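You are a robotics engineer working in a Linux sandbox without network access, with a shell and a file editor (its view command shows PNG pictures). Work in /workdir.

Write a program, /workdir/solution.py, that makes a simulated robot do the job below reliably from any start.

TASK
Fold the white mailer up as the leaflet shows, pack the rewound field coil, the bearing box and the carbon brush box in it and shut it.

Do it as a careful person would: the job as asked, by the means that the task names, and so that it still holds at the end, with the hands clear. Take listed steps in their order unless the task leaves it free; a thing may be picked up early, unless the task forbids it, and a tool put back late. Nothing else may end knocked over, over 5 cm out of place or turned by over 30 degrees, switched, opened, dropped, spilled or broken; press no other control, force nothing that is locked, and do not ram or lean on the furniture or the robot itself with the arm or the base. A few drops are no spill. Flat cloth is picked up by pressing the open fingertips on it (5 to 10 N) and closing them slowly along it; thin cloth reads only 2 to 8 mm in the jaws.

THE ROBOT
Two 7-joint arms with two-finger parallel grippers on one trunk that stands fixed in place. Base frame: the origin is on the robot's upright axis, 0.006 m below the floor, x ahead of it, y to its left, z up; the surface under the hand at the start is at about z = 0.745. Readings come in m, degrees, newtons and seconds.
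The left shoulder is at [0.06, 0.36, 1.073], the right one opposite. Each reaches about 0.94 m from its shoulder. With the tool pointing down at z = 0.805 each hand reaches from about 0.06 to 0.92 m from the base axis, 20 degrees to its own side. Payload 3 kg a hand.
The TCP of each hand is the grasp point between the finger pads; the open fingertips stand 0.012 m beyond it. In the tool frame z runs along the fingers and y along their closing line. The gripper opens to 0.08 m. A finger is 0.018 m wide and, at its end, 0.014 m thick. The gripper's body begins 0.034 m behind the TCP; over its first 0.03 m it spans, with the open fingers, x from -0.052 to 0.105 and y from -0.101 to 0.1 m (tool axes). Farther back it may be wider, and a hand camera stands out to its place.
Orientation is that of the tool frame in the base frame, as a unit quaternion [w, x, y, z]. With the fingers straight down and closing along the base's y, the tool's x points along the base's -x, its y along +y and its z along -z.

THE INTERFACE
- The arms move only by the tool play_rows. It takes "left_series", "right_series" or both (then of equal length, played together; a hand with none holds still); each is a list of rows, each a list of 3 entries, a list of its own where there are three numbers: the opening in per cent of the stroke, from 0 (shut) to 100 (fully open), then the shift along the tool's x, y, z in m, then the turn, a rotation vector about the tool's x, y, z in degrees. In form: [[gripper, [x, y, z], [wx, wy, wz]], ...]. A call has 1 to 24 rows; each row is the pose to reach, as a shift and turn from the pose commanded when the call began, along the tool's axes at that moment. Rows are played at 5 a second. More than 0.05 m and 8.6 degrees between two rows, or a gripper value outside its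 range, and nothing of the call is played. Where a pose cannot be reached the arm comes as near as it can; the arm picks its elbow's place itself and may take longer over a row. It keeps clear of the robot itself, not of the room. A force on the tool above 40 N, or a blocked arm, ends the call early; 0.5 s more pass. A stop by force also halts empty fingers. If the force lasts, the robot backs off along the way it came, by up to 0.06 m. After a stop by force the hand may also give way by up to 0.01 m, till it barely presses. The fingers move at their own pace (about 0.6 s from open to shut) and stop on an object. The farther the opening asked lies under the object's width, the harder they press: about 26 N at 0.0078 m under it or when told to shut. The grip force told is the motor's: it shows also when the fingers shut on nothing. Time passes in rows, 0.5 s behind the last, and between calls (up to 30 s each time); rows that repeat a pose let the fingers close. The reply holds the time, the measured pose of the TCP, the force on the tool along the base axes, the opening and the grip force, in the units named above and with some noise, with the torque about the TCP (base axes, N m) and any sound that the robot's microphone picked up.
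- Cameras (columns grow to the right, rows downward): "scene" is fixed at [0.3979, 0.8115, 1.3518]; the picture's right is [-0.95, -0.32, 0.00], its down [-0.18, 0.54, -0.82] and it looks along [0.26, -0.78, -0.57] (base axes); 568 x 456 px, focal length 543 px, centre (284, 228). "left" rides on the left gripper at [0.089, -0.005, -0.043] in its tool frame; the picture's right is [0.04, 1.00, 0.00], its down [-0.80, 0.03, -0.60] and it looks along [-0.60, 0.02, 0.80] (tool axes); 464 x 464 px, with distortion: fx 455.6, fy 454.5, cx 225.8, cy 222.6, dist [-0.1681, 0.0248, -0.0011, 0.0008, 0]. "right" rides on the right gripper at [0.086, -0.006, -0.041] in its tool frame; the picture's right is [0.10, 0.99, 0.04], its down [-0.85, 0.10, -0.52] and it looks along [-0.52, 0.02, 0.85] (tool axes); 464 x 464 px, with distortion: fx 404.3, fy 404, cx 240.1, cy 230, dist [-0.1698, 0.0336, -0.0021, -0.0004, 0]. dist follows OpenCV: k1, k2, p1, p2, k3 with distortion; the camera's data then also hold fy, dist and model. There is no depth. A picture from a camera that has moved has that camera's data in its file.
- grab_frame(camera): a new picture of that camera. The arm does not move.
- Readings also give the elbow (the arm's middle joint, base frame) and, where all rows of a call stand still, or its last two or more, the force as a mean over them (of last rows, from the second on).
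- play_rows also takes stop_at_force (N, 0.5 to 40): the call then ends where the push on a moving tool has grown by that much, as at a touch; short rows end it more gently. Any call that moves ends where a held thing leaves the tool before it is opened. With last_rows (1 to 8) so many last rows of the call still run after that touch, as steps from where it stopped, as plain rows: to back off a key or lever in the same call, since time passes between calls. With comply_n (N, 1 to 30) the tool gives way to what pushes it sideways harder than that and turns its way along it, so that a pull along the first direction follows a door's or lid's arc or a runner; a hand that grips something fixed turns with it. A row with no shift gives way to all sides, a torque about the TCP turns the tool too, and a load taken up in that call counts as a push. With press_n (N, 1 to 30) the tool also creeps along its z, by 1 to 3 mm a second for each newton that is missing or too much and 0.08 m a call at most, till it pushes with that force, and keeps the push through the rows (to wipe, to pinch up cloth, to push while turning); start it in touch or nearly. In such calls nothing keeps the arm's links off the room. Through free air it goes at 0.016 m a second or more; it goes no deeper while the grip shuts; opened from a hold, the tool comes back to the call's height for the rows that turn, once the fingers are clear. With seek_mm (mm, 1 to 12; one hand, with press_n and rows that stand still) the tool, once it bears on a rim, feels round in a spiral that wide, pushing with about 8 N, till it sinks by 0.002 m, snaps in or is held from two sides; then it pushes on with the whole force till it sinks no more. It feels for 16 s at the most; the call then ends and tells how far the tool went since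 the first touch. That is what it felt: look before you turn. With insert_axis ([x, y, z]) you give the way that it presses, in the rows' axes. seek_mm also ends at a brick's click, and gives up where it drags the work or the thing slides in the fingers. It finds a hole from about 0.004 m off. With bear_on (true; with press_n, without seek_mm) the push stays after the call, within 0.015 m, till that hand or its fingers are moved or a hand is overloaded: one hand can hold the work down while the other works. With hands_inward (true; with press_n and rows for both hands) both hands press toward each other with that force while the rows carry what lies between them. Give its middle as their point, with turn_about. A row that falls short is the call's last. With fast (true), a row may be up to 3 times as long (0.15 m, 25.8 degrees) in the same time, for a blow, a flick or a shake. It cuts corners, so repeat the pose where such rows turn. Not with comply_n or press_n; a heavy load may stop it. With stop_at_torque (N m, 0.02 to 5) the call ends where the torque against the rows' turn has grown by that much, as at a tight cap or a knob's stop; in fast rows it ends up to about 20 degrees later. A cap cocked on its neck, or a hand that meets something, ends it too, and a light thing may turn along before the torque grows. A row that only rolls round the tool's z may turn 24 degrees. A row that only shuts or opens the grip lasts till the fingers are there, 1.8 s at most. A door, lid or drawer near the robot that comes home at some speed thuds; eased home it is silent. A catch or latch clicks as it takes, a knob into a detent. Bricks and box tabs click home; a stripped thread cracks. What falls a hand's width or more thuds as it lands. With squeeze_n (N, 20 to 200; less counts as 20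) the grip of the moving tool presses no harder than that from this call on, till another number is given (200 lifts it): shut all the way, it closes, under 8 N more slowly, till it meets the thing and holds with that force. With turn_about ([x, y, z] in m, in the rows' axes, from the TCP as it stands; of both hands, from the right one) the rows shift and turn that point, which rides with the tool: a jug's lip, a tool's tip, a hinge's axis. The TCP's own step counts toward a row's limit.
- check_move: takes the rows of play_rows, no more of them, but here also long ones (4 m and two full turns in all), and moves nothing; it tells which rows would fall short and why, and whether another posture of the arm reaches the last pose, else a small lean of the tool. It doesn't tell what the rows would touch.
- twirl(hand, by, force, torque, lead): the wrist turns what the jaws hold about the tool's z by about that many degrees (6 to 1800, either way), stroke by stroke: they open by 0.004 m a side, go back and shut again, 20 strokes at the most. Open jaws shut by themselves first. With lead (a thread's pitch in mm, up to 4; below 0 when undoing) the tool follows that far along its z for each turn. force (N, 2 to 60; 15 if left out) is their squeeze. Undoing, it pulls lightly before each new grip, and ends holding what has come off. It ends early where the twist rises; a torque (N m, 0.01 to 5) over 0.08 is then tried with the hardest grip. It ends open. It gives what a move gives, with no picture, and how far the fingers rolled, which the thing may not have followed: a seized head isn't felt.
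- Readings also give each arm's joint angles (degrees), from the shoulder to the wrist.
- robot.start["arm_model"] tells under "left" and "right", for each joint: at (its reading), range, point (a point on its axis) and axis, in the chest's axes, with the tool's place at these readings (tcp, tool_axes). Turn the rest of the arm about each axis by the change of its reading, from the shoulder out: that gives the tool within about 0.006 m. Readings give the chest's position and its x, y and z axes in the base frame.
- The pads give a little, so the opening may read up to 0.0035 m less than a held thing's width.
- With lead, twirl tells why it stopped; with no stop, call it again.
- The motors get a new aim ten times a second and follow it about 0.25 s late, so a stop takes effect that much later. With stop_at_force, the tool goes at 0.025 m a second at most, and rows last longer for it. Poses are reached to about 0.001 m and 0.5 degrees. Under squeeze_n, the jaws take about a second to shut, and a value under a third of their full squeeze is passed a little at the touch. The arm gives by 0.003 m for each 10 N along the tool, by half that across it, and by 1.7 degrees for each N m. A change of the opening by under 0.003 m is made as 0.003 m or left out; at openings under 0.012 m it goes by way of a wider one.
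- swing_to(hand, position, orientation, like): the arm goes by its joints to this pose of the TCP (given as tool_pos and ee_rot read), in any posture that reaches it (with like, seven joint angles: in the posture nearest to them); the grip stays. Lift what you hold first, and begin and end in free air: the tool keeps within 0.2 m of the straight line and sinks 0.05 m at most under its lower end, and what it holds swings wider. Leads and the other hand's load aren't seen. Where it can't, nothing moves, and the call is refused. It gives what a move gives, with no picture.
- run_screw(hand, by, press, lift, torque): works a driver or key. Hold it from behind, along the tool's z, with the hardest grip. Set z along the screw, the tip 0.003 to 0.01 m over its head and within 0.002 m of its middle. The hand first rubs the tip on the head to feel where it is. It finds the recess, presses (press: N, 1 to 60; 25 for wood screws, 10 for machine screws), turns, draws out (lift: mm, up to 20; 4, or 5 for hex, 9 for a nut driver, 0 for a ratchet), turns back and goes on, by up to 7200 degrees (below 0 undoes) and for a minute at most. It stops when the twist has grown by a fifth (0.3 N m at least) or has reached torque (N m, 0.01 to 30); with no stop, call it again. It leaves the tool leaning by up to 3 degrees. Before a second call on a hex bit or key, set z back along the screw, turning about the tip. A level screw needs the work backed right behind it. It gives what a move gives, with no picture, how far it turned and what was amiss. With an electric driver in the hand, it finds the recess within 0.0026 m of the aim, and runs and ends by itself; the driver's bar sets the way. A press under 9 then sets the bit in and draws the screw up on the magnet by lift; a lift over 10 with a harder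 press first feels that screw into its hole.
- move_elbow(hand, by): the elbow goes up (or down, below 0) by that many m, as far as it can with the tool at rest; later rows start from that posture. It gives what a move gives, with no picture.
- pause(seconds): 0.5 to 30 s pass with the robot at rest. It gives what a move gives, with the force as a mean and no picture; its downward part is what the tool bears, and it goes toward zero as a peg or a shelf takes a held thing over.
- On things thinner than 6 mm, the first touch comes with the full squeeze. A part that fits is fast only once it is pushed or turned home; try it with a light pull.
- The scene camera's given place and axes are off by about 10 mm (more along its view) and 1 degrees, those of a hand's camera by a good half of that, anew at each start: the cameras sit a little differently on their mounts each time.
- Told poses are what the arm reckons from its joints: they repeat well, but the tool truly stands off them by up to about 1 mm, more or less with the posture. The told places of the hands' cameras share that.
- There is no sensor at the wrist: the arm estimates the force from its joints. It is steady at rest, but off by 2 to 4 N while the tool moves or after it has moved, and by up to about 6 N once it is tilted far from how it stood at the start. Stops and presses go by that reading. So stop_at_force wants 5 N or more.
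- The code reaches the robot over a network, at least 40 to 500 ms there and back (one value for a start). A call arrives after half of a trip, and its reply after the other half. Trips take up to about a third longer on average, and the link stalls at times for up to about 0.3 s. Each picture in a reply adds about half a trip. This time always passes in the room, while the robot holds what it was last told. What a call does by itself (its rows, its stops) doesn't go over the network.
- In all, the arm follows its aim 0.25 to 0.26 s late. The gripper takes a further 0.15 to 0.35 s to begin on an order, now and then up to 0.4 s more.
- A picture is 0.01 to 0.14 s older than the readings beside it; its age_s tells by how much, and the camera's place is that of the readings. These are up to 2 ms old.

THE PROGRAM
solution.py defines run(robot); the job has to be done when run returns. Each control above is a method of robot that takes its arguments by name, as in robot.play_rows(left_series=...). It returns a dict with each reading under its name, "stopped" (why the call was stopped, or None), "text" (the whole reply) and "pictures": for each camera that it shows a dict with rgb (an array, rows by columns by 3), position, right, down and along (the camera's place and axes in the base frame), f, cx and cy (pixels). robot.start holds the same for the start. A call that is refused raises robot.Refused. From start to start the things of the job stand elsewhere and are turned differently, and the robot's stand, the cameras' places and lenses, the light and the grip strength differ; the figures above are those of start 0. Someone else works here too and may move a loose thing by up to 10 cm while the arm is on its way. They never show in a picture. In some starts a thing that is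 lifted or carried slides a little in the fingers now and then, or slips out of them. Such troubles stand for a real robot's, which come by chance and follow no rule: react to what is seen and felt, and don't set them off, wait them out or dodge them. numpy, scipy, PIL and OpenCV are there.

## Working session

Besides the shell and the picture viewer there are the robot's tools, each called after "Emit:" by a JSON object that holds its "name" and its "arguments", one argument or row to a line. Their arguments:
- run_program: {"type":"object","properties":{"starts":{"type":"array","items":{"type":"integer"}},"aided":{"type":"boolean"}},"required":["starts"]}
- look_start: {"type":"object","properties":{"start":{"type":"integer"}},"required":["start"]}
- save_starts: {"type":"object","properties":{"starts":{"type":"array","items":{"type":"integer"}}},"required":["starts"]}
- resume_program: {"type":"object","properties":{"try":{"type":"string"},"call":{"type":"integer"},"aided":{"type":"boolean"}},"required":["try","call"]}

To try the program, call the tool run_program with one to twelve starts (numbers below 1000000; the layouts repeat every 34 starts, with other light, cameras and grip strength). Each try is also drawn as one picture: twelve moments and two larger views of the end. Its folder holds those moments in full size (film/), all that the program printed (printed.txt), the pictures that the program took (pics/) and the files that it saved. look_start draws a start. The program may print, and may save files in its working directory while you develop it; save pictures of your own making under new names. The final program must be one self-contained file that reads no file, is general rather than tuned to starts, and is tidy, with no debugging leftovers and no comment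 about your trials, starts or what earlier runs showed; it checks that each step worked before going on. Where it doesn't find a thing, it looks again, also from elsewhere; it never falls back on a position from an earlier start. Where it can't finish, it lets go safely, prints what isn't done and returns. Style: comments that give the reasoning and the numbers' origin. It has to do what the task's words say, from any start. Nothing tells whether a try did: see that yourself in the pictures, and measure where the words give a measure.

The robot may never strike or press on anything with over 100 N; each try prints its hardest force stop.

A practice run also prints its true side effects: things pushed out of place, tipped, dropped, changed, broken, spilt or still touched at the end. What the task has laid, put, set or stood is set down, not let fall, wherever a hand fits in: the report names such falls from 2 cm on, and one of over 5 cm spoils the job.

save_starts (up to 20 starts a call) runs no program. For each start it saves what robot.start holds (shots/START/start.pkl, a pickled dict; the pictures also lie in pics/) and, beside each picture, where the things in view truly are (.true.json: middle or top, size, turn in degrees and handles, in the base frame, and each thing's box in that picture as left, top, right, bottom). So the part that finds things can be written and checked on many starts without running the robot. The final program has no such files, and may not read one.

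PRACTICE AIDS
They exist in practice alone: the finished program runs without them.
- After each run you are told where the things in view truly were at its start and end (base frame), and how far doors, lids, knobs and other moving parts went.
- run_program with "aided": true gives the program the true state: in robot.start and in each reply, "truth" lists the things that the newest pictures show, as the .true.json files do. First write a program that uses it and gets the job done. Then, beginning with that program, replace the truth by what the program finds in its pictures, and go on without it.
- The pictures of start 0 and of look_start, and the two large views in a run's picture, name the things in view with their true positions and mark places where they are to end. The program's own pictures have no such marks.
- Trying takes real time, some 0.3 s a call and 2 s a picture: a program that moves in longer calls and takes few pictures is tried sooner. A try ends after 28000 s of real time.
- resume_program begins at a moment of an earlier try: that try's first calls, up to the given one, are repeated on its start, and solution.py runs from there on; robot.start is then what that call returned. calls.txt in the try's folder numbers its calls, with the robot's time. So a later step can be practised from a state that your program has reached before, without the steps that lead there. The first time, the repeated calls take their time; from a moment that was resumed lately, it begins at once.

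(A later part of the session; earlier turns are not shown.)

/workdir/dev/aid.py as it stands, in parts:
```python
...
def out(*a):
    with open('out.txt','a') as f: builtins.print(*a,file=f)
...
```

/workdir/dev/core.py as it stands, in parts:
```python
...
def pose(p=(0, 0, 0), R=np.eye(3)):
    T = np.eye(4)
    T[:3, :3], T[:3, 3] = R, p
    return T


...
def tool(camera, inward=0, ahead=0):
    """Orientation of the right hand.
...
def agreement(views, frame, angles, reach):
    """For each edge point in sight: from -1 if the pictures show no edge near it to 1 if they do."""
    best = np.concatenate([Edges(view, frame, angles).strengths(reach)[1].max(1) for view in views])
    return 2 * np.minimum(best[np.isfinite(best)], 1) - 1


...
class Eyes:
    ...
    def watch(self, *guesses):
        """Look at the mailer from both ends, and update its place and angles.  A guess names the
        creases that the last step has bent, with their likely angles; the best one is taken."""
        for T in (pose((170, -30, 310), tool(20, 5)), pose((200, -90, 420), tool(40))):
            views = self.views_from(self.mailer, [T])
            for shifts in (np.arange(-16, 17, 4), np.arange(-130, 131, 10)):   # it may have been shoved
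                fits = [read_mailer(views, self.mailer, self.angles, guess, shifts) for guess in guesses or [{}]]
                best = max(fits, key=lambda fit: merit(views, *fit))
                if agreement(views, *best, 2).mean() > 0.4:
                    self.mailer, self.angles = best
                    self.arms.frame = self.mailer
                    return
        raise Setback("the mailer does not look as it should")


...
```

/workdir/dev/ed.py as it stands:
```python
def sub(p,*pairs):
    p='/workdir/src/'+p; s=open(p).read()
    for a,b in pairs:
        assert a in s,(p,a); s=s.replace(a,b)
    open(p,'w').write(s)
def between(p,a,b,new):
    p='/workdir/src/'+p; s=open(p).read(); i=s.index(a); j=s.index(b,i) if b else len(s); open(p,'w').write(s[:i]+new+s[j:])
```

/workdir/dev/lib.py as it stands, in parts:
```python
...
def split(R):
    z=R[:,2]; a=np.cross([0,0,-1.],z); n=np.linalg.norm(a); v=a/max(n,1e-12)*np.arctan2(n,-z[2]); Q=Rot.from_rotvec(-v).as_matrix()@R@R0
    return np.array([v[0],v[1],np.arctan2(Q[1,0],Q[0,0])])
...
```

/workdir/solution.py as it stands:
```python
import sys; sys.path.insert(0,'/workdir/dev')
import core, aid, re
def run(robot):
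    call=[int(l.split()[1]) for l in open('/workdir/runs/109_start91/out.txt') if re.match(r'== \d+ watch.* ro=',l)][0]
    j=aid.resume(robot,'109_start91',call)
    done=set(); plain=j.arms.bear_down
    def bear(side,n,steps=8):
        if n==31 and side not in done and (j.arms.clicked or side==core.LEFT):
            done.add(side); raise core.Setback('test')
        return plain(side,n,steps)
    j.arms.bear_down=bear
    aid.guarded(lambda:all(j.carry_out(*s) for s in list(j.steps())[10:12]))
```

```bash
cd /workdir && cp dev/core.py solution.py; awk '/roll_over/{f=1} f{print}' runs/111_start91/out.txt | grep -v "held thing" | cut -c1-170
```

```text
193 roll_over:8 R[124,1,92 F1,1,3 g45.6] box 1,1,2/0,0,0 lbe=70 lfe=75 rt=17
194 roll_over:9 R[82,4,25 F-1,0,2 g45.6] box 1,1,0/0,0,0 lbe=66 lfe=71 ri=44 rt=99
196 bring_tabs_over_slots:16 R[93,4,24 F2,2,2 g26.5/6N] box -1,2,0/0,0,0 lbe=68 lfe=74 ri=92 rt=77
198 bring_tabs_over_slots:16 R[97,3,26 F-3,-1,1 g15.9/5N] box -1,1,0/0,0,0 ri=108 rt=72
199 press_tabs_home:26 R[95,2,27 F1,1,1 g14.6] ri=102 rt=77 ro=90
200 press_tabs_home:27 R[95,2,26 F1,1,1 g14.6] 
201 press_tabs_home:28 R[95,2,26 F0,0,0 g9.5/26N] 
202 bear_down:94 R[95,2,26 F2,-1,8 g9.5/27N] 
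203 bear_down:94 R[95,2,26 F3,-3,16 g9.5/26N] 
204 bear_down:94 R[95,2,26 F5,-5,24 g9.5/27N] 
   ! 205 {'heard': 'click, click'}
205 bear_down:94 R[95,2,26 F6,-6,30 g9.5/27N] rt=80
206 press_tabs_home:33 R[95,2,26 F1,1,1 g15.4] ri=99
## While locking the right wall: test
207 let_go:60 R[95,2,26 F1,1,1 g15.4] 
208 let_go:62 R[95,2,26 F1,1,1 g50.5] 
209 let_go:65 R[95,-8,110 F-1,-1,0 g50.5] 
210 let_go:67 R[419,-59,313 F0,0,0 g50.5] box 0,1,0/0,0,0 
211 let_go:60 L[-95,2,67 F0,1,11 g49.1] 
212 let_go:62 L[-96,2,70 F1,1,1 g79.4] box 0,0,0/0,0,0 lbe=62 lfe=68
213 let_go:65 L[-165,0,88 F2,0,-2 g79.7] 
214 let_go:67 L[-420,-13,313 F1,0,-1 g79.7] box -1,0,0/0,0,1 
   ~ 215 right 46,-56,-47,150,-38,78,24 > -6,-37,-3,153,-2,64,-8 -0.2,-0.4,0.3
216 views_from:87 L[-169,-31,297 F1,0,0 g79.7] R[169,-29,298 F0,0,0 g79.9] 
== 218 watch q0.70 6s moved -1,-1,0d err 0.4,0.5,-0.1/0.4 F=87 B=87 lbe=67(62) rfe=90 rbe=90 ro=90 rt=90(80) ri=90(99)
219 press_tabs_home:24 R[95,2,95 F0,1,0 g45.9] box 1,1,0/0,0,0 
220 press_tabs_home:26 R[94,2,26 F0,0,1 g45.9] 
221 press_tabs_home:27 R[95,2,25 F0,-1,0 g15.9] 
222 press_tabs_home:28 R[95,2,25 F0,-1,0 g9.5/26N] box -1,1,0/0,0,0 
223 press_tabs_home:33 R[95,2,25 F0,-1,0 g15.4] 
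224 bear_down:94 R[95,2,23 F2,-1,2 g15.4] 
225 bear_down:94 R[94,2,23 F2,-2,9 g15.4] 
226 bear_down:94 R[94,2,22 F0,-1,14 g15.4] ri=92 rt=87
227 bear_down:94 R[93,2,21 F0,-4,22 g15.4] 
228 bear_down:94 R[93,2,21 F2,-5,30 g15.4] ri=90 rt=90
229 press_tabs_home:37 R[93,2,22 F0,0,1 g46.4] 
230 press_tabs_home:38 R[95,2,80 F-1,0,0 g46.4] 
231 views_from:87 L[-169,-30,297 F1,0,0 g79.7] R[169,-29,298 F0,0,0 g79.9] 
== 233 watch q0.65 1s moved -2,0,-0d err 1.0,0.5,-0.1/0.5 lbe=67(62)
234 pinch_front_wall:47 R[57,-62,67 F2,1,2 g69.9] box 1,1,0/0,0,0 
235 pinch_front_wall:48 R[57,-62,43 F0,0,1 g69.9] 
236 pinch_front_wall:49 R[57,-62,43 F0,0,1 g3.0/41N] box 1,0,0/0,0,0 
238 lock_second_side:11 L[-156,0,41 F0,2,-1 g49.7] 
239 lock_second_side:12 L[-65,1,41 F-6,1,-3 g49.7] R[60,-61,43 F7,0,2 g3.0/41N] box 5,3,2/1,0,-2 lbe=138 lfe=150
240 lock_second_side:13 L[-65,2,41 F-6,3,-3 g71.8] box 3,1,3/2,1,-1 lbe=161 lfe=160
241 lock_second_side:14 L[-64,0,40 F-4,2,-2 g50.5] box 2,3,4/3,1,-1 lbe=144 lfe=152 F=91
242 lock_second_side:15 L[-156,0,41 F3,0,-2 g50.5] R[57,-62,43 F1,2,3 g3.0/41N] box 0,0,1/1,0,0 lbe=86 lfe=88
243 get_under_side:72 L[-261,0,36 F1,0,-2 g0.0/28N] box 1,-1,1/0,0,0 
244 get_under_side:73 R[64,-62,77 F0,2,0 g3.0/41N] box 1,0,45/1,10,0 
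245 get_under_side:74 L[-205,0,30 F-1,0,-1 g0.0/28N] 
246 get_under_side:76 R[57,-62,43 F1,0,1 g3.0/41N] box 0,0,2/1,0,0 li=6 lt=7 lo=14
247 raise_side:91 L[-104,0,92 F-2,0,-1 g0.0/28N] box 1,0,0/0,0,0 lbe=90 lo=90
248 roll_over:8 L[-125,1,92 F0,0,1 g45.9] lt=12
249 roll_over:9 L[-83,3,23 F2,-1,0 g46.2] box 0,0,0/0,0,0 li=47 lt=99
250 lock_second_side:20 R[58,-62,43 F0,1,1 g50.2] box -4,0,0/0,0,0 li=44
251 lock_second_side:21 R[123,-64,155 F0,0,0 g50.2] box -5,0,0/0,0,0 
253 bring_tabs_over_slots:16 L[-93,2,24 F0,-1,0 g27.0/6N] box 0,-1,0/0,0,0 li=90 lt=79
255 bring_tabs_over_slots:16 L[-98,2,26 F-1,0,0 g15.7/5N] box -1,0,0/0,1,0 li=107 lt=73
256 press_tabs_home:26 L[-94,2,26 F1,1,0 g14.6] box 0,0,0/0,0,0 li=101 lt=78
257 press_tabs_home:27 L[-94,2,26 F1,2,1 g14.6] 
258 press_tabs_home:28 L[-95,2,27 F1,1,0 g9.5/27N] box 0,-1,0/0,0,0 
## While locking the left wall: test
259 let_go:60 L[-95,2,27 F1,1,-1 g9.5/26N] 
260 let_go:62 L[-95,2,27 F1,1,-1 g44.3] 
261 let_go:65 L[-95,-8,111 F1,-1,-1 g44.3] 
262 let_go:67 L[-417,-9,313 F1,0,-2 g44.3] 
263 let_go:60 R[123,-64,155 F0,1,1 g50.2] 
264 let_go:62 R[123,-64,155 F0,1,1 g79.9] 
265 let_go:65 R[158,-65,231 F0,1,0 g79.9] 
266 let_go:67 R[421,-61,313 F-2,0,0 g79.9] 
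   ~ 267 left 28,-45,-34,152,-25,69,12 > -6,-37,-3,153,-2,64,-8 0.2,-0.1,0.1
268 views_from:87 L[-169,-30,298 F0,0,-1 g79.9] R[168,-31,298 F-1,1,1 g79.9] 
== 270 watch q0.59 5s moved -1,-2,0d err 0.6,1.3,-0.1/0.3 lfe=90 lbe=90 lo=90 lt=90(79) li=90(100)
271 press_tabs_home:24 L[-94,1,96 F1,-1,1 g45.9] box 1,1,0/0,0,0 
272 press_tabs_home:26 L[-95,1,26 F0,-1,1 g45.9] 
273 press_tabs_home:27 L[-95,1,26 F0,-2,1 g15.9] 
   ! 274 {'heard': 'click, click'}
274 press_tabs_home:28 L[-95,1,26 F0,-2,1 g9.5/27N] box 0,1,0/0,0,0 
275 press_tabs_home:33 L[-95,1,26 F0,-2,1 g15.4] lt=81
276 bear_down:94 L[-95,1,23 F1,-1,0 g15.4] 
277 bear_down:94 L[-95,1,22 F0,-2,6 g15.4] li=98 B=89
278 bear_down:94 L[-94,1,22 F-1,-5,15 g15.4] li=90 lt=89
279 bear_down:94 L[-94,1,22 F-1,-3,23 g15.4] 
280 bear_down:94 L[-94,1,22 F-5,-6,32 g15.4] box 0,2,0/0,0,0 
281 press_tabs_home:37 L[-93,1,22 F0,-2,1 g46.4] box 0,1,0/0,0,0 
282 press_tabs_home:38 L[-95,1,81 F0,0,-1 g46.4] 
283 views_from:87 L[-169,-30,298 F1,-1,-2 g79.9] R[168,-30,298 F-1,0,0 g79.9] 
== 285 watch q0.49 0s moved -1,0,0d err 1.1,1.0,-0.1/0.3 
```

```bash
cd /workdir; cp dev/core.py dev/solution_112.py; python3 - <<'E'
import glob,re
r=[]
for d in sorted(glob.glob('runs/0[789]*')+glob.glob('runs/1*')):
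    try: L=open(d+'/out.txt').read().split('\n')
    except: continue
    w=[(float(m.group(2)),d[5:],l[:130]) for l in L for m in [re.match(r'== (\d+) watch q(\S+)',l)] if m]
    if w: r.append(min(w))
r.sort()
for x in r[:16]: print(x)
print(len(r),[x[0] for x in r])
E
sed -n 52,80p dev/aid.py
```

```text
(0.42, '076_start11', '== 430 watch q0.42 1s moved 0,0,-0d err 1.6,3.5,-0.5/-0.5 T=90(49) lw=90 rw=90(103) rt=90(95) ri=90(84)')
(0.45, '070_start17', '== 306 watch q0.45 4s moved 0,4,3d err 1.0,2.1,-0.4/-0.1 lfe=68 rfe=90(70) rbe=90(68) ro=43(49) rt=90(39) ri=90(68)')
(0.49, '080_start16', '== 254 watch q0.49 1s moved 0,1,-0d err 0.4,-0.3,-0.3/-0.1 F=93 lfe=90 lbe=90 lo=92 lt=90 li=90')
(0.49, '092_start43', '== 378 watch q0.49 0s moved 0,-2,0d err 0.6,1.1,-0.4/-0.5 F=94(89) lw=0(103) rw=0(92)')
(0.49, '111_start91', '== 285 watch q0.49 0s moved -1,0,0d err 1.1,1.0,-0.1/0.3 ')
(0.52, '072_start11', '== 369 watch q0.52 2s moved 0,0,-0d err 1.7,2.7,-0.5/-0.6 T=90(61) lw=95 rw=102')
(0.53, '073_start11', '== 386 watch q0.53 1s moved -1,7,-3d err 1.5,2.7,-0.5/-0.1 T=90(49) lw=90 rw=90(103)')
(0.53, '088_start36', '== 267 watch q0.53 2s moved 2,0,-0d err -0.6,0.3,0.2/-0.0 F=96(89) lo=89 lt=90 li=90')
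(0.53, '096_start55', '== 250 watch q0.53 1s moved 1,-4,0d err -1.0,1.3,-0.8/0.1 F=97(89) lfe=90 lbe=90 lo=90 lt=90 li=90')
(0.54, '075_start6', '== 200 watch q0.54 5s moved 0,-2,0d err 1.8,1.6,-0.3/0.3 B=63 lfe=77(72) lbe=74(70) rfe=90(69) rbe=90(65) ro=40(47) rt=90(26) ri=9')
(0.54, '085_start11', '== 349 watch q0.54 3s moved 0,0,0d err 1.5,2.9,-0.5/-0.4 T=90(61) lw=90 rw=90(103)')
(0.54, '088_start39', '== 252 watch q0.54 2s moved 0,-1,-0d err 0.2,0.4,-0.8/0.6 lfe=90 lbe=90 lo=89 lt=90 li=90')
(0.55, '083_start11', '== 349 watch q0.55 3s moved 0,0,0d err 1.5,2.8,-0.5/-0.4 T=90(61) lw=90 rw=90(103)')
(0.55, '084_start11', '== 349 watch q0.55 3s moved 0,0,0d err 1.5,2.7,-0.5/-0.5 T=90(61) lw=90 rw=90(103)')
(0.55, '087_start42', '== 239 watch q0.55 2s moved 0,0,0d err 0.8,0.6,-0.4/-0.3 F=89 lfe=90 lbe=90 lo=91 lt=90 li=90')
(0.55, '097_start68', '== 238 watch q0.55 1s moved 0,-1,-0d err 0.3,0.6,-0.6/0.5 F=89 lfe=90 lbe=90 lo=92 lt=90 li=90')
82 [0.42, 0.45, 0.49, 0.49, 0.49, 0.52, 0.53, 0.53, 0.53, 0.54, 0.54, 0.54, 0.55, 0.55, 0.55, 0.55, 0.55, 0.56, 0.57, 0.58, 0.6, 0.6, 0.6, 0.6, 0.61, 0.62, 0.62, 0.63, 0.64, 0.64, 0.65, 0.65, 0.65, 0.65, 0.65, 0.66, 0.67, 0.67, 0.67, 0.67, 0.67, 0.67, 0.67, 0.67, 0.68, 0.68, 0.68, 0.68, 0.69, 0.69, 0.69, 0.7, 0.7, 0.7, 0.7, 0.7, 0.71, 0.71, 0.71, 0.72, 0.72, 0.72, 0.72, 0.72, 0.73, 0.73, 0.73, 0.73, 0.73, 0.73, 0.74, 0.74, 0.74, 0.74, 0.75, 0.75, 0.75, 0.76, 0.77, 0.81, 0.81, 0.9]
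Arms.play=play
_view=Eyes.view
def view(e,side):
    v=_view(e,side); v.args=(side,v.lens,e.arms.measured(side),e.arms.opening(side)); v.err=e.errors[side].copy(); S.last=v; return v
Eyes.view=view
_vf=Eyes.views_from
def vf(e,*a): S.views=_vf(e,*a); return S.views
Eyes.views_from=vf
_watch=Eyes.watch
def watch(e,*g):
    before=(e.mailer.copy(),dict(e.angles)); j=S.job; t=time.process_time()
    try: _watch(e,*g)
    finally:
        S.watches.append(dict(n=S.n,views=[(v.args,v.err) for v in S.views],before=before,guesses=g,box=S.box,ang=dict(S.ang),white=e.white,wood=e.wood,after=(e.mailer,dict(e.angles))))
        D=inverse(before[0])@e.mailer; o=f'== {S.n} watch q{agreement(S.views,e.mailer,e.angles,2).mean():.2f} {time.process_time()-t:.0f}s moved {f(D[:2,3])},{turn_vector(D[:3,:3])[2]:.0f}d'
        if S.box is not None: D=inverse(e.mailer)@S.box; o+=f' err {f(D[:3,3],1)}/{turn_vector(D[:3,:3])[2]:.1f}'
        out(o,' '.join(f'{SH[k]}={v:.0f}'+(f'({S.ang[k]:.0f})' if abs(S.ang.get(k,v)-v)>4 else '') for k,v in e.angles.items() if abs(v-before[1][k])>4 or abs(S.ang.get(k,v)-v)>4))
    S.states[S.n]=pickle.dumps(({k:v for k,v in vars(e).items() if k!='arms'},{k:v for k,v in vars(j).items() if k not in('arms','eyes')},e.arms.told,e.arms.width,e.arms.frame,S.ang,S.shown))
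Eyes.watch=watch
_cal=Eyes.calibrate
def cal(e,views):
    r=_cal(e,views); B=inverse(e.bench)@e.mailer; o=f'== {S.n} calibrate q{agreement(views,e.mailer,{},2).mean():.2f} at {f(B[:2,3])},{turn_vector(B[:3,:3])[2]:.0f}d'
    if S.box is not None: D=inverse(e.mailer)@S.box; o+=f' err {f(D[:3,3],1)}/{turn_vector(D[:3,:3])[2]:.1f}'
    out(o); return r
Eyes.calibrate=cal
_look=Eyes.look_at
def look(e,name,x,y):
    p=_look(e,name,x,y); o=f'== {S.n} look {name.split()[1]} {p if p is None else f(p)}'; t=S.things.get(name)
    if t and p is not None: o+=f' err {f(p[:2]-apply(inverse(e.bench),np.array(t["centre"])*1000)[:2])},{wrapped(p[2]-t["yaw"]-90,90):.0f}d'
```

```bash
cd /workdir && python3 - <<'E'
import sys; sys.path.insert(0,'dev')
from ed import sub
sub('3_sight.py',('''        for T in (pose((170, -30, 310), tool(20, 5)), pose((200, -90, 420), tool(40))):
''','''        # A true fit agrees by about 0.7; by less in flat light, which hides the edges of card on card.
        for T, least in ((pose((170, -30, 310), tool(20, 5)), 0.4), (pose((200, -90, 420), tool(40)), 0.3)):
'''),('''agreement(views, *best, 2).mean() > 0.4:''','''agreement(views, *best, 2).mean() > least:'''))
E
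./build; cp dev/core.py solution.py; cp dev/core.py dev/solution_112.py; python3 -c "import ast;ast.parse(open('solution.py').read())"; awk 'length>120' solution.py; grep -n -i "open(\|pickle\|truth\|trial\|start [0-9]\|debug\|/workdir" solution.py; wc -l solution.py
```

```text
577:        trials = range(111, -1, -3) if name in guess else angles[name] + np.arange(-18, 19, 3)
578:        angles = max((angles | {name: angle} for angle in trials), key=partial(merit, views, frame))
1566 solution.py
```

Emit:
{"name": "run_program", "arguments": {
  "starts": [24,25,26,27,28,29,30,31,32,33]
}}

```text
start 24: the program ran to its end; ended at 747 s after 345 calls; force stops 0; side effects: none; picture: runs/112_start24/film.png
truly, at the start (base frame, m): white mailer middle [0.566, 0.053, 0.745], turned -75.0 degrees; rewound field coil middle [0.403, 0.495, 0.753], turned -67.0 degrees; white mailer inside top [0.57, 0.054, 0.747], turned -75.0 degrees; bearing box middle [0.626, -0.246, 0.752], turned 14.0 degrees; carbon brush box middle [0.723, -0.138, 0.753], turned 21.0 degrees; white mailer left inner wall middle [0.513, 0.246, 0.745], turned to 0.0 degrees (shut 90.0, open 0.0); white mailer left wall top middle [0.522, 0.212, 0.745], turned to 0.0 degrees (shut 90.0, open 0.0); white mailer left outer wall middle [0.532, 0.179, 0.745], turned to 0.0 degrees (shut 90.0, open 0.0); white mailer left back ear middle [0.622, 0.196, 0.745], turned to 0.0 degrees (shut 90.0, open 0.0); white mailer left front ear middle [0.445, 0.147, 0.745], turned to -0.0 degrees (shut 90.0, open 0.0); white mailer right front ear middle [0.509, -0.089, 0.745], turned to -0.0 degrees (shut 90.0, open 0.0); white mailer right wall top middle [0.609, -0.106, 0.745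], turned to 0.0 degrees (shut 90.0, open 0.0); white mailer right outer wall middle [0.6, -0.072, 0.745], turned to 0.0 degrees (shut 90.0, open 0.0); white mailer right inner wall middle [0.618, -0.139, 0.745], turned to 0.0 degrees (shut 90.0, open 0.0); white mailer left lid wing middle [0.716, 0.209, 0.745], turned to 0.0 degrees (shut 90.0, open 0.0); white mailer front wall middle [0.476, 0.029, 0.745], turned to 0.0 degrees (shut 90.0, open 0.0)
truly, at the end (base frame, m): white mailer left wall top middle [0.515, 0.096, 0.808], turned to 90.0 degrees (shut 90.0, open 0.0); white mailer right wall top middle [0.526, -0.094, 0.808], turned to 89.5 degrees (shut 90.0, open 0.0); white mailer left lid wing middle [0.515, 0.088, 0.782], turned to 90.3 degrees (shut 90.0, open 0.0); white mailer right lid wing middle [0.526, -0.086, 0.782], turned to 89.1 degrees (shut 90.0, open 0.0); white mailer left outer wall middle [0.515, 0.1, 0.777], turned to 89.6 degrees (shut 90.0, open 0.0); white mailer left inner wall middle [0.515, 0.093, 0.777], turned to 89.4 degrees (shut 90.0, open 0.0); white mailer right outer wall middle [0.526, -0.097, 0.777], turned to 89.6 degrees (shut 90.0, open 0.0); white mailer right inner wall middle [0.526, -0.09, 0.777], turned to 89.9 degrees (shut 90.0, open 0.0); white mailer lid middle [0.521, 0.001, 0.806], turned to 91.0 degrees (shut 90.0, open 0.0); white mailer front wall middle [0.459, -0.002, 0.776], turned to 89.2 degrees (shut 90.0, open 0.0); white mailer tuck flap middle [0.462, -0.002, 0.776], turned to 88.6 degrees (shut 90.0, open 0.0); white mailer back wall middle [0.581, 0.005, 0.777], turned to 91.2 degrees (shut 90.0, open 0.0)
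truly, parts that move: white mailer left inner wall turns from 90 (shut) to 0 (open) degrees: 0 at the start, 0 to 108.3 on the way, 89.4 at the end; white mailer left wall top turns from 90 (shut) to 0 (open) degrees: 0 at the start, -0.1 to 99.4 on the way, 90 at the end; white mailer left outer wall turns from 90 (shut) to 0 (open) degrees: 0 at the start, -1.5 to 90.4 on the way, 89.6 at the end; white mailer left back ear turns from 90 (shut) to 0 (open) degrees: 0 at the start, -0.2 to 160.6 on the way, 89.6 at the end; white mailer left front ear turns from 90 (shut) to 0 (open) degrees: -0 at the start, -0.2 to 161.7 on the way, 89.5 at the end; white mailer right front ear turns from 90 (shut) to 0 (open) degrees: -0 at the start, -0 to 133 on the way, 89.5 at the end; white mailer right wall top turns from 90 (shut) to 0 (open) degrees: 0 at the start, -0.1 to 99.2 on the way, 89.5 at the end; white mailer right outer wall turns from 90 (shut) to 0 (open) degrees: 0 at the start, -0.1 to 91.2 on the way, 89.6 at the end
While packing the rewound field coil: the left hand does not hold the rewound field coil
The mailer is folded, packed and shut.

start 25: the program ran to its end; ended at 780 s after 348 calls; force stops 0; side effects: none; picture: runs/112_start25/film.png
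truly, at the start (base frame, m): white mailer middle [0.525, 0.095, 0.742], turned -152.0 degrees; rewound field coil middle [0.601, 0.45, 0.75], turned -179.0 degrees; white mailer inside top [0.527, 0.091, 0.744], turned -152.0 degrees; bearing box middle [0.556, -0.238, 0.749], turned 53.0 degrees; carbon brush box middle [0.6, -0.325, 0.749], turned 156.0 degrees; white mailer left front ear middle [0.591, 0.233, 0.742], turned to -0.0 degrees (shut 90.0, open 0.0); white mailer left wall top middle [0.671, 0.171, 0.742], turned to -0.0 degrees (shut 90.0, open 0.0); white mailer left outer wall middle [0.64, 0.155, 0.742], turned to -0.0 degrees (shut 90.0, open 0.0); white mailer left inner wall middle [0.702, 0.187, 0.742], turned to -0.0 degrees (shut 90.0, open 0.0); white mailer front wall middle [0.482, 0.177, 0.742], turned to -0.0 degrees (shut 90.0, open 0.0); white mailer tuck flap middle [0.652, -0.146, 0.742], turned to 0.0 degrees (shut 90.0, open 0.0); mailer leaflet middle [0.866, 0.136, 0.873], turned -76.0 degrees; white mailer left back ear middle [0.676, 0.07, 0.742], turned to -0.0 degrees (shut 90.0, open 0.0); white mailer lid middle [0.611, -0.069, 0.742], turned to -0.0 degrees (shut 90.0, open 0.0); white mailer right lid wing middle [0.514, -0.121, 0.742], turned to -0.0 degrees (shut 90.0, open 0.0); white mailer left lid wing middle [0.709, -0.018, 0.742], turned to -0.0 degrees (shut 90.0, open 0.0)
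truly, at the end (base frame, m): white mailer left wall top middle [0.462, 0.097, 0.805], turned to 89.9 degrees (shut 90.0, open 0.0); white mailer right wall top middle [0.472, -0.093, 0.805], turned to 89.7 degrees (shut 90.0, open 0.0); white mailer left lid wing middle [0.463, 0.088, 0.779], turned to 93.1 degrees (shut 90.0, open 0.0); white mailer right lid wing middle [0.472, -0.085, 0.779], turned to 89.2 degrees (shut 90.0, open 0.0); white mailer left outer wall middle [0.462, 0.1, 0.774], turned to 89.6 degrees (shut 90.0, open 0.0); white mailer left inner wall middle [0.463, 0.093, 0.774], turned to 89.5 degrees (shut 90.0, open 0.0); white mailer right outer wall middle [0.472, -0.097, 0.774], turned to 89.6 degrees (shut 90.0, open 0.0); white mailer right inner wall middle [0.472, -0.089, 0.774], turned to 89.7 degrees (shut 90.0, open 0.0); white mailer lid middle [0.467, 0.002, 0.803], turned to 91.0 degrees (shut 90.0, open 0.0); white mailer front wall middle [0.405, -0.001, 0.773], turned to 89.2 degrees (shut 90.0, open 0.0); white mailer tuck flap middle [0.408, -0.001, 0.772], turned to 88.6 degrees (shut 90.0, open 0.0); white mailer back wall middle [0.528, 0.005, 0.774], turned to 91.2 degrees (shut 90.0, open 0.0)
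truly, parts that move: white mailer left front ear turns from 90 (shut) to 0 (open) degrees: -0 at the start, -0.5 to 160.2 on the way, 89.5 at the end; white mailer left wall top turns from 90 (shut) to 0 (open) degrees: -0 at the start, -0.1 to 99.2 on the way, 89.9 at the end; white mailer left outer wall turns from 90 (shut) to 0 (open) degrees: -0 at the start, -1.2 to 90.4 on the way, 89.6 at the end; white mailer left inner wall turns from 90 (shut) to 0 (open) degrees: -0 at the start, -0 to 109.1 on the way, 89.5 at the end; white mailer front wall turns from 90 (shut) to 0 (open) degrees: -0 at the start, -0 to 134.2 on the way, 89.2 at the end; white mailer tuck flap turns from 90 (shut) to 0 (open) degrees: 0 at the start, -0.6 to 117.2 on the way, 88.6 at the end; white mailer left back ear turns from 90 (shut) to 0 (open) degrees: -0 at the start, -0.1 to 162.2 on the way, 89.6 at the end; white mailer lid turns from 90 (shut) to 0 (open) degrees: -0 at the start, -0.7 to 91 on the way, 91 at the end
While packing the rewound field coil: the left hand does not hold the rewound field coil
The mailer is folded, packed and shut.

start 26: the program ran to its end; ended at 852 s after 348 calls; force stops 0; side effects: none; picture: runs/112_start26/film.png
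truly, at the start (base frame, m): white mailer middle [0.485, 0.003, 0.74], turned -108.0 degrees; rewound field coil middle [0.584, 0.283, 0.748], turned 109.0 degrees; white mailer inside top [0.489, 0.002, 0.742], turned -108.0 degrees; bearing box middle [0.453, -0.258, 0.748], turned -116.0 degrees; carbon brush box middle [0.684, -0.238, 0.747], turned -48.0 degrees; white mailer left wall top middle [0.536, 0.16, 0.74], turned to 0.0 degrees (shut 90.0, open 0.0); white mailer left inner wall middle [0.546, 0.193, 0.74], turned to 0.0 degrees (shut 90.0, open 0.0); white mailer left outer wall middle [0.525, 0.127, 0.74], turned to 0.0 degrees (shut 90.0, open 0.0); white mailer left back ear middle [0.61, 0.091, 0.74], turned to 0.0 degrees (shut 90.0, open 0.0); white mailer left front ear middle [0.436, 0.148, 0.74], turned to -0.0 degrees (shut 90.0, open 0.0); white mailer left lid wing middle [0.695, 0.051, 0.74], turned to 0.0 degrees (shut 90.0, open 0.0); white mailer back wall middle [0.574, -0.026, 0.74], turned to 0.0 degrees (shut 90.0, open 0.0); white mailer right lid wing middle [0.627, -0.159, 0.74], turned to 0.0 degrees (shut 90.0, open 0.0); white mailer front wall middle [0.397, 0.032, 0.74], turned to -0.0 degrees (shut 90.0, open 0.0); white mailer right back ear middle [0.534, -0.141, 0.74], turned to 0.0 degrees (shut 90.0, open 0.0); white mailer lid middle [0.66, -0.054, 0.74], turned to -0.0 degrees (shut 90.0, open 0.0)
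truly, at the end (base frame, m): white mailer right wall top middle [0.482, -0.092, 0.803], turned to 91.9 degrees (shut 90.0, open 0.0); white mailer left wall top middle [0.464, 0.098, 0.803], turned to 89.6 degrees (shut 90.0, open 0.0); white mailer right lid wing middle [0.482, -0.083, 0.778], turned to 92.1 degrees (shut 90.0, open 0.0); white mailer right outer wall middle [0.483, -0.095, 0.772], turned to 89.6 degrees (shut 90.0, open 0.0); white mailer left lid wing middle [0.465, 0.088, 0.778], turned to 93.4 degrees (shut 90.0, open 0.0); white mailer right inner wall middle [0.482, -0.088, 0.772], turned to 87.5 degrees (shut 90.0, open 0.0); white mailer left outer wall middle [0.464, 0.101, 0.772], turned to 89.6 degrees (shut 90.0, open 0.0); white mailer left inner wall middle [0.465, 0.094, 0.772], turned to 89.7 degrees (shut 90.0, open 0.0); white mailer lid middle [0.474, 0.003, 0.801], turned to 91.0 degrees (shut 90.0, open 0.0); white mailer front wall middle [0.412, -0.003, 0.772], turned to 89.2 degrees (shut 90.0, open 0.0); white mailer tuck flap middle [0.415, -0.003, 0.771], turned to 88.6 degrees (shut 90.0, open 0.0); white mailer back wall middle [0.534, 0.009, 0.772], turned to 91.2 degrees (shut 90.0, open 0.0)
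truly, parts that move: white mailer left wall top turns from 90 (shut) to 0 (open) degrees: 0 at the start, -0.2 to 99.3 on the way, 89.6 at the end; white mailer left inner wall turns from 90 (shut) to 0 (open) degrees: 0 at the start, 0 to 109.1 on the way, 89.7 at the end; white mailer left outer wall turns from 90 (shut) to 0 (open) degrees: 0 at the start, -0.9 to 90.4 on the way, 89.6 at the end; white mailer left back ear turns from 90 (shut) to 0 (open) degrees: 0 at the start, 0 to 159.3 on the way, 89.6 at the end; white mailer left front ear turns from 90 (shut) to 0 (open) degrees: -0 at the start, -1 to 160.7 on the way, 89.5 at the end; white mailer left lid wing turns from 90 (shut) to 0 (open) degrees: 0 at the start, 0 to 172 on the way, 93.4 at the end; white mailer back wall turns from 90 (shut) to 0 (open) degrees: 0 at the start, 0 to 91.2 on the way, 91.2 at the end; white mailer right lid wing turns from 90 (shut) to 0 (open) degrees: 0 at the start, -0.1 to 172 on the way, 92.1 at the end
The mailer is folded, packed and shut.

start 27: the program ran to its end; ended at 786 s after 344 calls; force stops 0; side effects: none; picture: runs/112_start27/film.png
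truly, at the start (base frame, m): white mailer middle [0.583, 0.153, 0.733], turned -58.0 degrees; rewound field coil middle [0.744, -0.217, 0.742], turned 167.0 degrees; white mailer inside top [0.586, 0.155, 0.735], turned -58.0 degrees; bearing box middle [0.52, -0.128, 0.741], turned -18.0 degrees; carbon brush box middle [0.731, 0.519, 0.74], turned 138.0 degrees; white mailer right front ear middle [0.569, 0.001, 0.733], turned to -0.0 degrees (shut 90.0, open 0.0); white mailer left front ear middle [0.44, 0.209, 0.733], turned to -0.0 degrees (shut 90.0, open 0.0); white mailer left wall top middle [0.496, 0.294, 0.733], turned to -0.0 degrees (shut 90.0, open 0.0); white mailer left outer wall middle [0.515, 0.264, 0.733], turned to 0.0 degrees (shut 90.0, open 0.0); white mailer left inner wall middle [0.478, 0.323, 0.733], turned to -0.0 degrees (shut 90.0, open 0.0); white mailer right inner wall middle [0.687, -0.016, 0.733], turned to -0.0 degrees (shut 90.0, open 0.0); white mailer right wall top middle [0.669, 0.013, 0.733], turned to -0.0 degrees (shut 90.0, open 0.0); white mailer right outer wall middle [0.651, 0.043, 0.733], turned to 0.0 degrees (shut 90.0, open 0.0); white mailer left back ear middle [0.597, 0.306, 0.733], turned to -0.0 degrees (shut 90.0, open 0.0); white mailer front wall middle [0.504, 0.105, 0.733], turned to -0.0 degrees (shut 90.0, open 0.0); white mailer right back ear middle [0.725, 0.097, 0.733], turned to -0.0 degrees (shut 90.0, open 0.0)
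truly, at the end (base frame, m): white mailer left wall top middle [0.536, 0.098, 0.796], turned to 90.2 degrees (shut 90.0, open 0.0); white mailer right wall top middle [0.551, -0.092, 0.796], turned to 89.2 degrees (shut 90.0, open 0.0); white mailer left lid wing middle [0.537, 0.088, 0.771], turned to 93.6 degrees (shut 90.0, open 0.0); white mailer right lid wing middle [0.55, -0.084, 0.771], turned to 89.1 degrees (shut 90.0, open 0.0); white mailer left outer wall middle [0.536, 0.101, 0.765], turned to 89.6 degrees (shut 90.0, open 0.0); white mailer right outer wall middle [0.551, -0.095, 0.765], turned to 89.6 degrees (shut 90.0, open 0.0); white mailer left inner wall middle [0.536, 0.094, 0.765], turned to 89.1 degrees (shut 90.0, open 0.0); white mailer right inner wall middle [0.551, -0.088, 0.765], turned to 90.2 degrees (shut 90.0, open 0.0); white mailer lid middle [0.544, 0.003, 0.794], turned to 90.9 degrees (shut 90.0, open 0.0); white mailer front wall middle [0.482, -0.002, 0.765], turned to 89.2 degrees (shut 90.0, open 0.0); white mailer tuck flap middle [0.485, -0.002, 0.764], turned to 88.7 degrees (shut 90.0, open 0.0); white mailer back wall middle [0.604, 0.008, 0.765], turned to 91.2 degrees (shut 90.0, open 0.0)
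truly, parts that move: white mailer right front ear turns from 90 (shut) to 0 (open) degrees: -0 at the start, -0 to 133.7 on the way, 89.5 at the end; white mailer left front ear turns from 90 (shut) to 0 (open) degrees: -0 at the start, -0.1 to 160.9 on the way, 89.5 at the end; white mailer left wall top turns from 90 (shut) to 0 (open) degrees: -0 at the start, -0.1 to 99.2 on the way, 90.2 at the end; white mailer left outer wall turns from 90 (shut) to 0 (open) degrees: 0 at the start, -0.6 to 90.4 on the way, 89.6 at the end; white mailer left inner wall turns from 90 (shut) to 0 (open) degrees: -0 at the start, -0 to 104.1 on the way, 89.1 at the end; white mailer right inner wall turns from 90 (shut) to 0 (open) degrees: -0 at the start, -0 to 109.6 on the way, 90.2 at the end; white mailer right wall top turns from 90 (shut) to 0 (open) degrees: -0 at the start, -0.1 to 99.2 on the way, 89.2 at the end; white mailer right outer wall turns from 90 (shut) to 0 (open) degrees: 0 at the start, -0.1 to 91.8 on the way, 89.6 at the end
While packing the bearing box: the right hand does not hold the bearing box
The mailer is folded, packed and shut.

start 28: the program ran to its end; ended at 739 s after 337 calls; force stops 0; side effects: none; picture: runs/112_start28/film.png
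truly, at the start (base frame, m): white mailer middle [0.525, 0.052, 0.743], turned -86.0 degrees; rewound field coil middle [0.438, 0.388, 0.751], turned 140.0 degrees; white mailer inside top [0.529, 0.052, 0.745], turned -86.0 degrees; bearing box middle [0.809, -0.142, 0.75], turned 116.0 degrees; carbon brush box middle [0.642, -0.34, 0.751], turned -55.0 degrees; white mailer left wall top middle [0.513, 0.216, 0.743], turned to 0.0 degrees (shut 90.0, open 0.0); white mailer left outer wall middle [0.516, 0.182, 0.743], turned to 0.0 degrees (shut 90.0, open 0.0); white mailer left inner wall middle [0.511, 0.251, 0.743], turned to 0.0 degrees (shut 90.0, open 0.0); white mailer left front ear middle [0.425, 0.168, 0.743], turned to -0.0 degrees (shut 90.0, open 0.0); white mailer left back ear middle [0.608, 0.18, 0.743], turned to 0.0 degrees (shut 90.0, open 0.0); white mailer front wall middle [0.432, 0.045, 0.743], turned to 0.0 degrees (shut 90.0, open 0.0); white mailer right inner wall middle [0.538, -0.147, 0.743], turned to 0.0 degrees (shut 90.0, open 0.0); white mailer right wall top middle [0.536, -0.113, 0.743], turned to 0.0 degrees (shut 90.0, open 0.0); white mailer back wall middle [0.618, 0.058, 0.743], turned to -0.0 degrees (shut 90.0, open 0.0); white mailer right outer wall middle [0.534, -0.078, 0.743], turned to 0.0 degrees (shut 90.0, open 0.0); white mailer right back ear middle [0.625, -0.064, 0.743], turned to 0.0 degrees (shut 90.0, open 0.0)
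truly, at the end (base frame, m): white mailer left wall top middle [0.497, 0.096, 0.806], turned to 90.1 degrees (shut 90.0, open 0.0); white mailer right wall top middle [0.511, -0.094, 0.806], turned to 90.3 degrees (shut 90.0, open 0.0); white mailer right lid wing middle [0.51, -0.086, 0.781], turned to 89.1 degrees (shut 90.0, open 0.0); white mailer left lid wing middle [0.498, 0.087, 0.781], turned to 93.4 degrees (shut 90.0, open 0.0); white mailer left outer wall middle [0.497, 0.099, 0.775], turned to 89.6 degrees (shut 90.0, open 0.0); white mailer right outer wall middle [0.511, -0.097, 0.775], turned to 89.6 degrees (shut 90.0, open 0.0); white mailer left inner wall middle [0.497, 0.092, 0.775], turned to 89.3 degrees (shut 90.0, open 0.0); white mailer right inner wall middle [0.511, -0.09, 0.775], turned to 89.1 degrees (shut 90.0, open 0.0); white mailer lid middle [0.504, 0.001, 0.804], turned to 90.8 degrees (shut 90.0, open 0.0); white mailer front wall middle [0.442, -0.003, 0.775], turned to 89.2 degrees (shut 90.0, open 0.0); white mailer tuck flap middle [0.445, -0.003, 0.774], turned to 88.8 degrees (shut 90.0, open 0.0); white mailer back wall middle [0.565, 0.006, 0.775], turned to 91.2 degrees (shut 90.0, open 0.0)
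truly, parts that move: white mailer left wall top turns from 90 (shut) to 0 (open) degrees: 0 at the start, -0.1 to 99.5 on the way, 90.1 at the end; white mailer left outer wall turns from 90 (shut) to 0 (open) degrees: 0 at the start, -1.5 to 90.4 on the way, 89.6 at the end; white mailer left inner wall turns from 90 (shut) to 0 (open) degrees: 0 at the start, 0 to 100.2 on the way, 89.3 at the end; white mailer left front ear turns from 90 (shut) to 0 (open) degrees: -0 at the start, -0.2 to 161 on the way, 89.5 at the end; white mailer left back ear turns from 90 (shut) to 0 (open) degrees: 0 at the start, -0.2 to 161.6 on the way, 89.6 at the end; white mailer front wall turns from 90 (shut) to 0 (open) degrees: 0 at the start, 0 to 133.3 on the way, 89.2 at the end; white mailer right inner wall turns from 90 (shut) to 0 (open) degrees: 0 at the start, 0 to 105.2 on the way, 89.1 at the end; white mailer right wall top turns from 90 (shut) to 0 (open) degrees: 0 at the start, -0.1 to 99.4 on the way, 90.3 at the end
The mailer is folded, packed and shut.

start 29: the program ran to its end; ended at 772 s after 345 calls; force stops 0; side effects: none; picture: runs/112_start29/film.png
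truly, at the start (base frame, m): white mailer middle [0.563, 0.016, 0.742], turned -129.0 degrees; rewound field coil middle [0.646, -0.255, 0.752], turned 65.0 degrees; white mailer inside top [0.566, 0.013, 0.744], turned -129.0 degrees; bearing box middle [0.716, -0.172, 0.752], turned -88.0 degrees; carbon brush box middle [0.733, 0.402, 0.749], turned 109.0 degrees; white mailer left inner wall middle [0.687, 0.171, 0.742], turned to -0.0 degrees (shut 90.0, open 0.0); white mailer left front ear middle [0.568, 0.169, 0.742], turned to -0.0 degrees (shut 90.0, open 0.0); white mailer left wall top middle [0.666, 0.144, 0.742], turned to -0.0 degrees (shut 90.0, open 0.0); white mailer left outer wall middle [0.644, 0.117, 0.742], turned to -0.0 degrees (shut 90.0, open 0.0); white mailer right inner wall middle [0.439, -0.14, 0.742], turned to -0.0 degrees (shut 90.0, open 0.0); white mailer right wall top middle [0.46, -0.113, 0.742], turned to -0.0 degrees (shut 90.0, open 0.0); white mailer right back ear middle [0.558, -0.137, 0.742], turned to 0.0 degrees (shut 90.0, open 0.0); white mailer right outer wall middle [0.482, -0.086, 0.742], turned to 0.0 degrees (shut 90.0, open 0.0); white mailer right lid wing middle [0.639, -0.186, 0.742], turned to -0.0 degrees (shut 90.0, open 0.0); white mailer left back ear middle [0.711, 0.054, 0.742], turned to -0.0 degrees (shut 90.0, open 0.0); white mailer front wall middle [0.491, 0.074, 0.742], turned to 0.0 degrees (shut 90.0, open 0.0)
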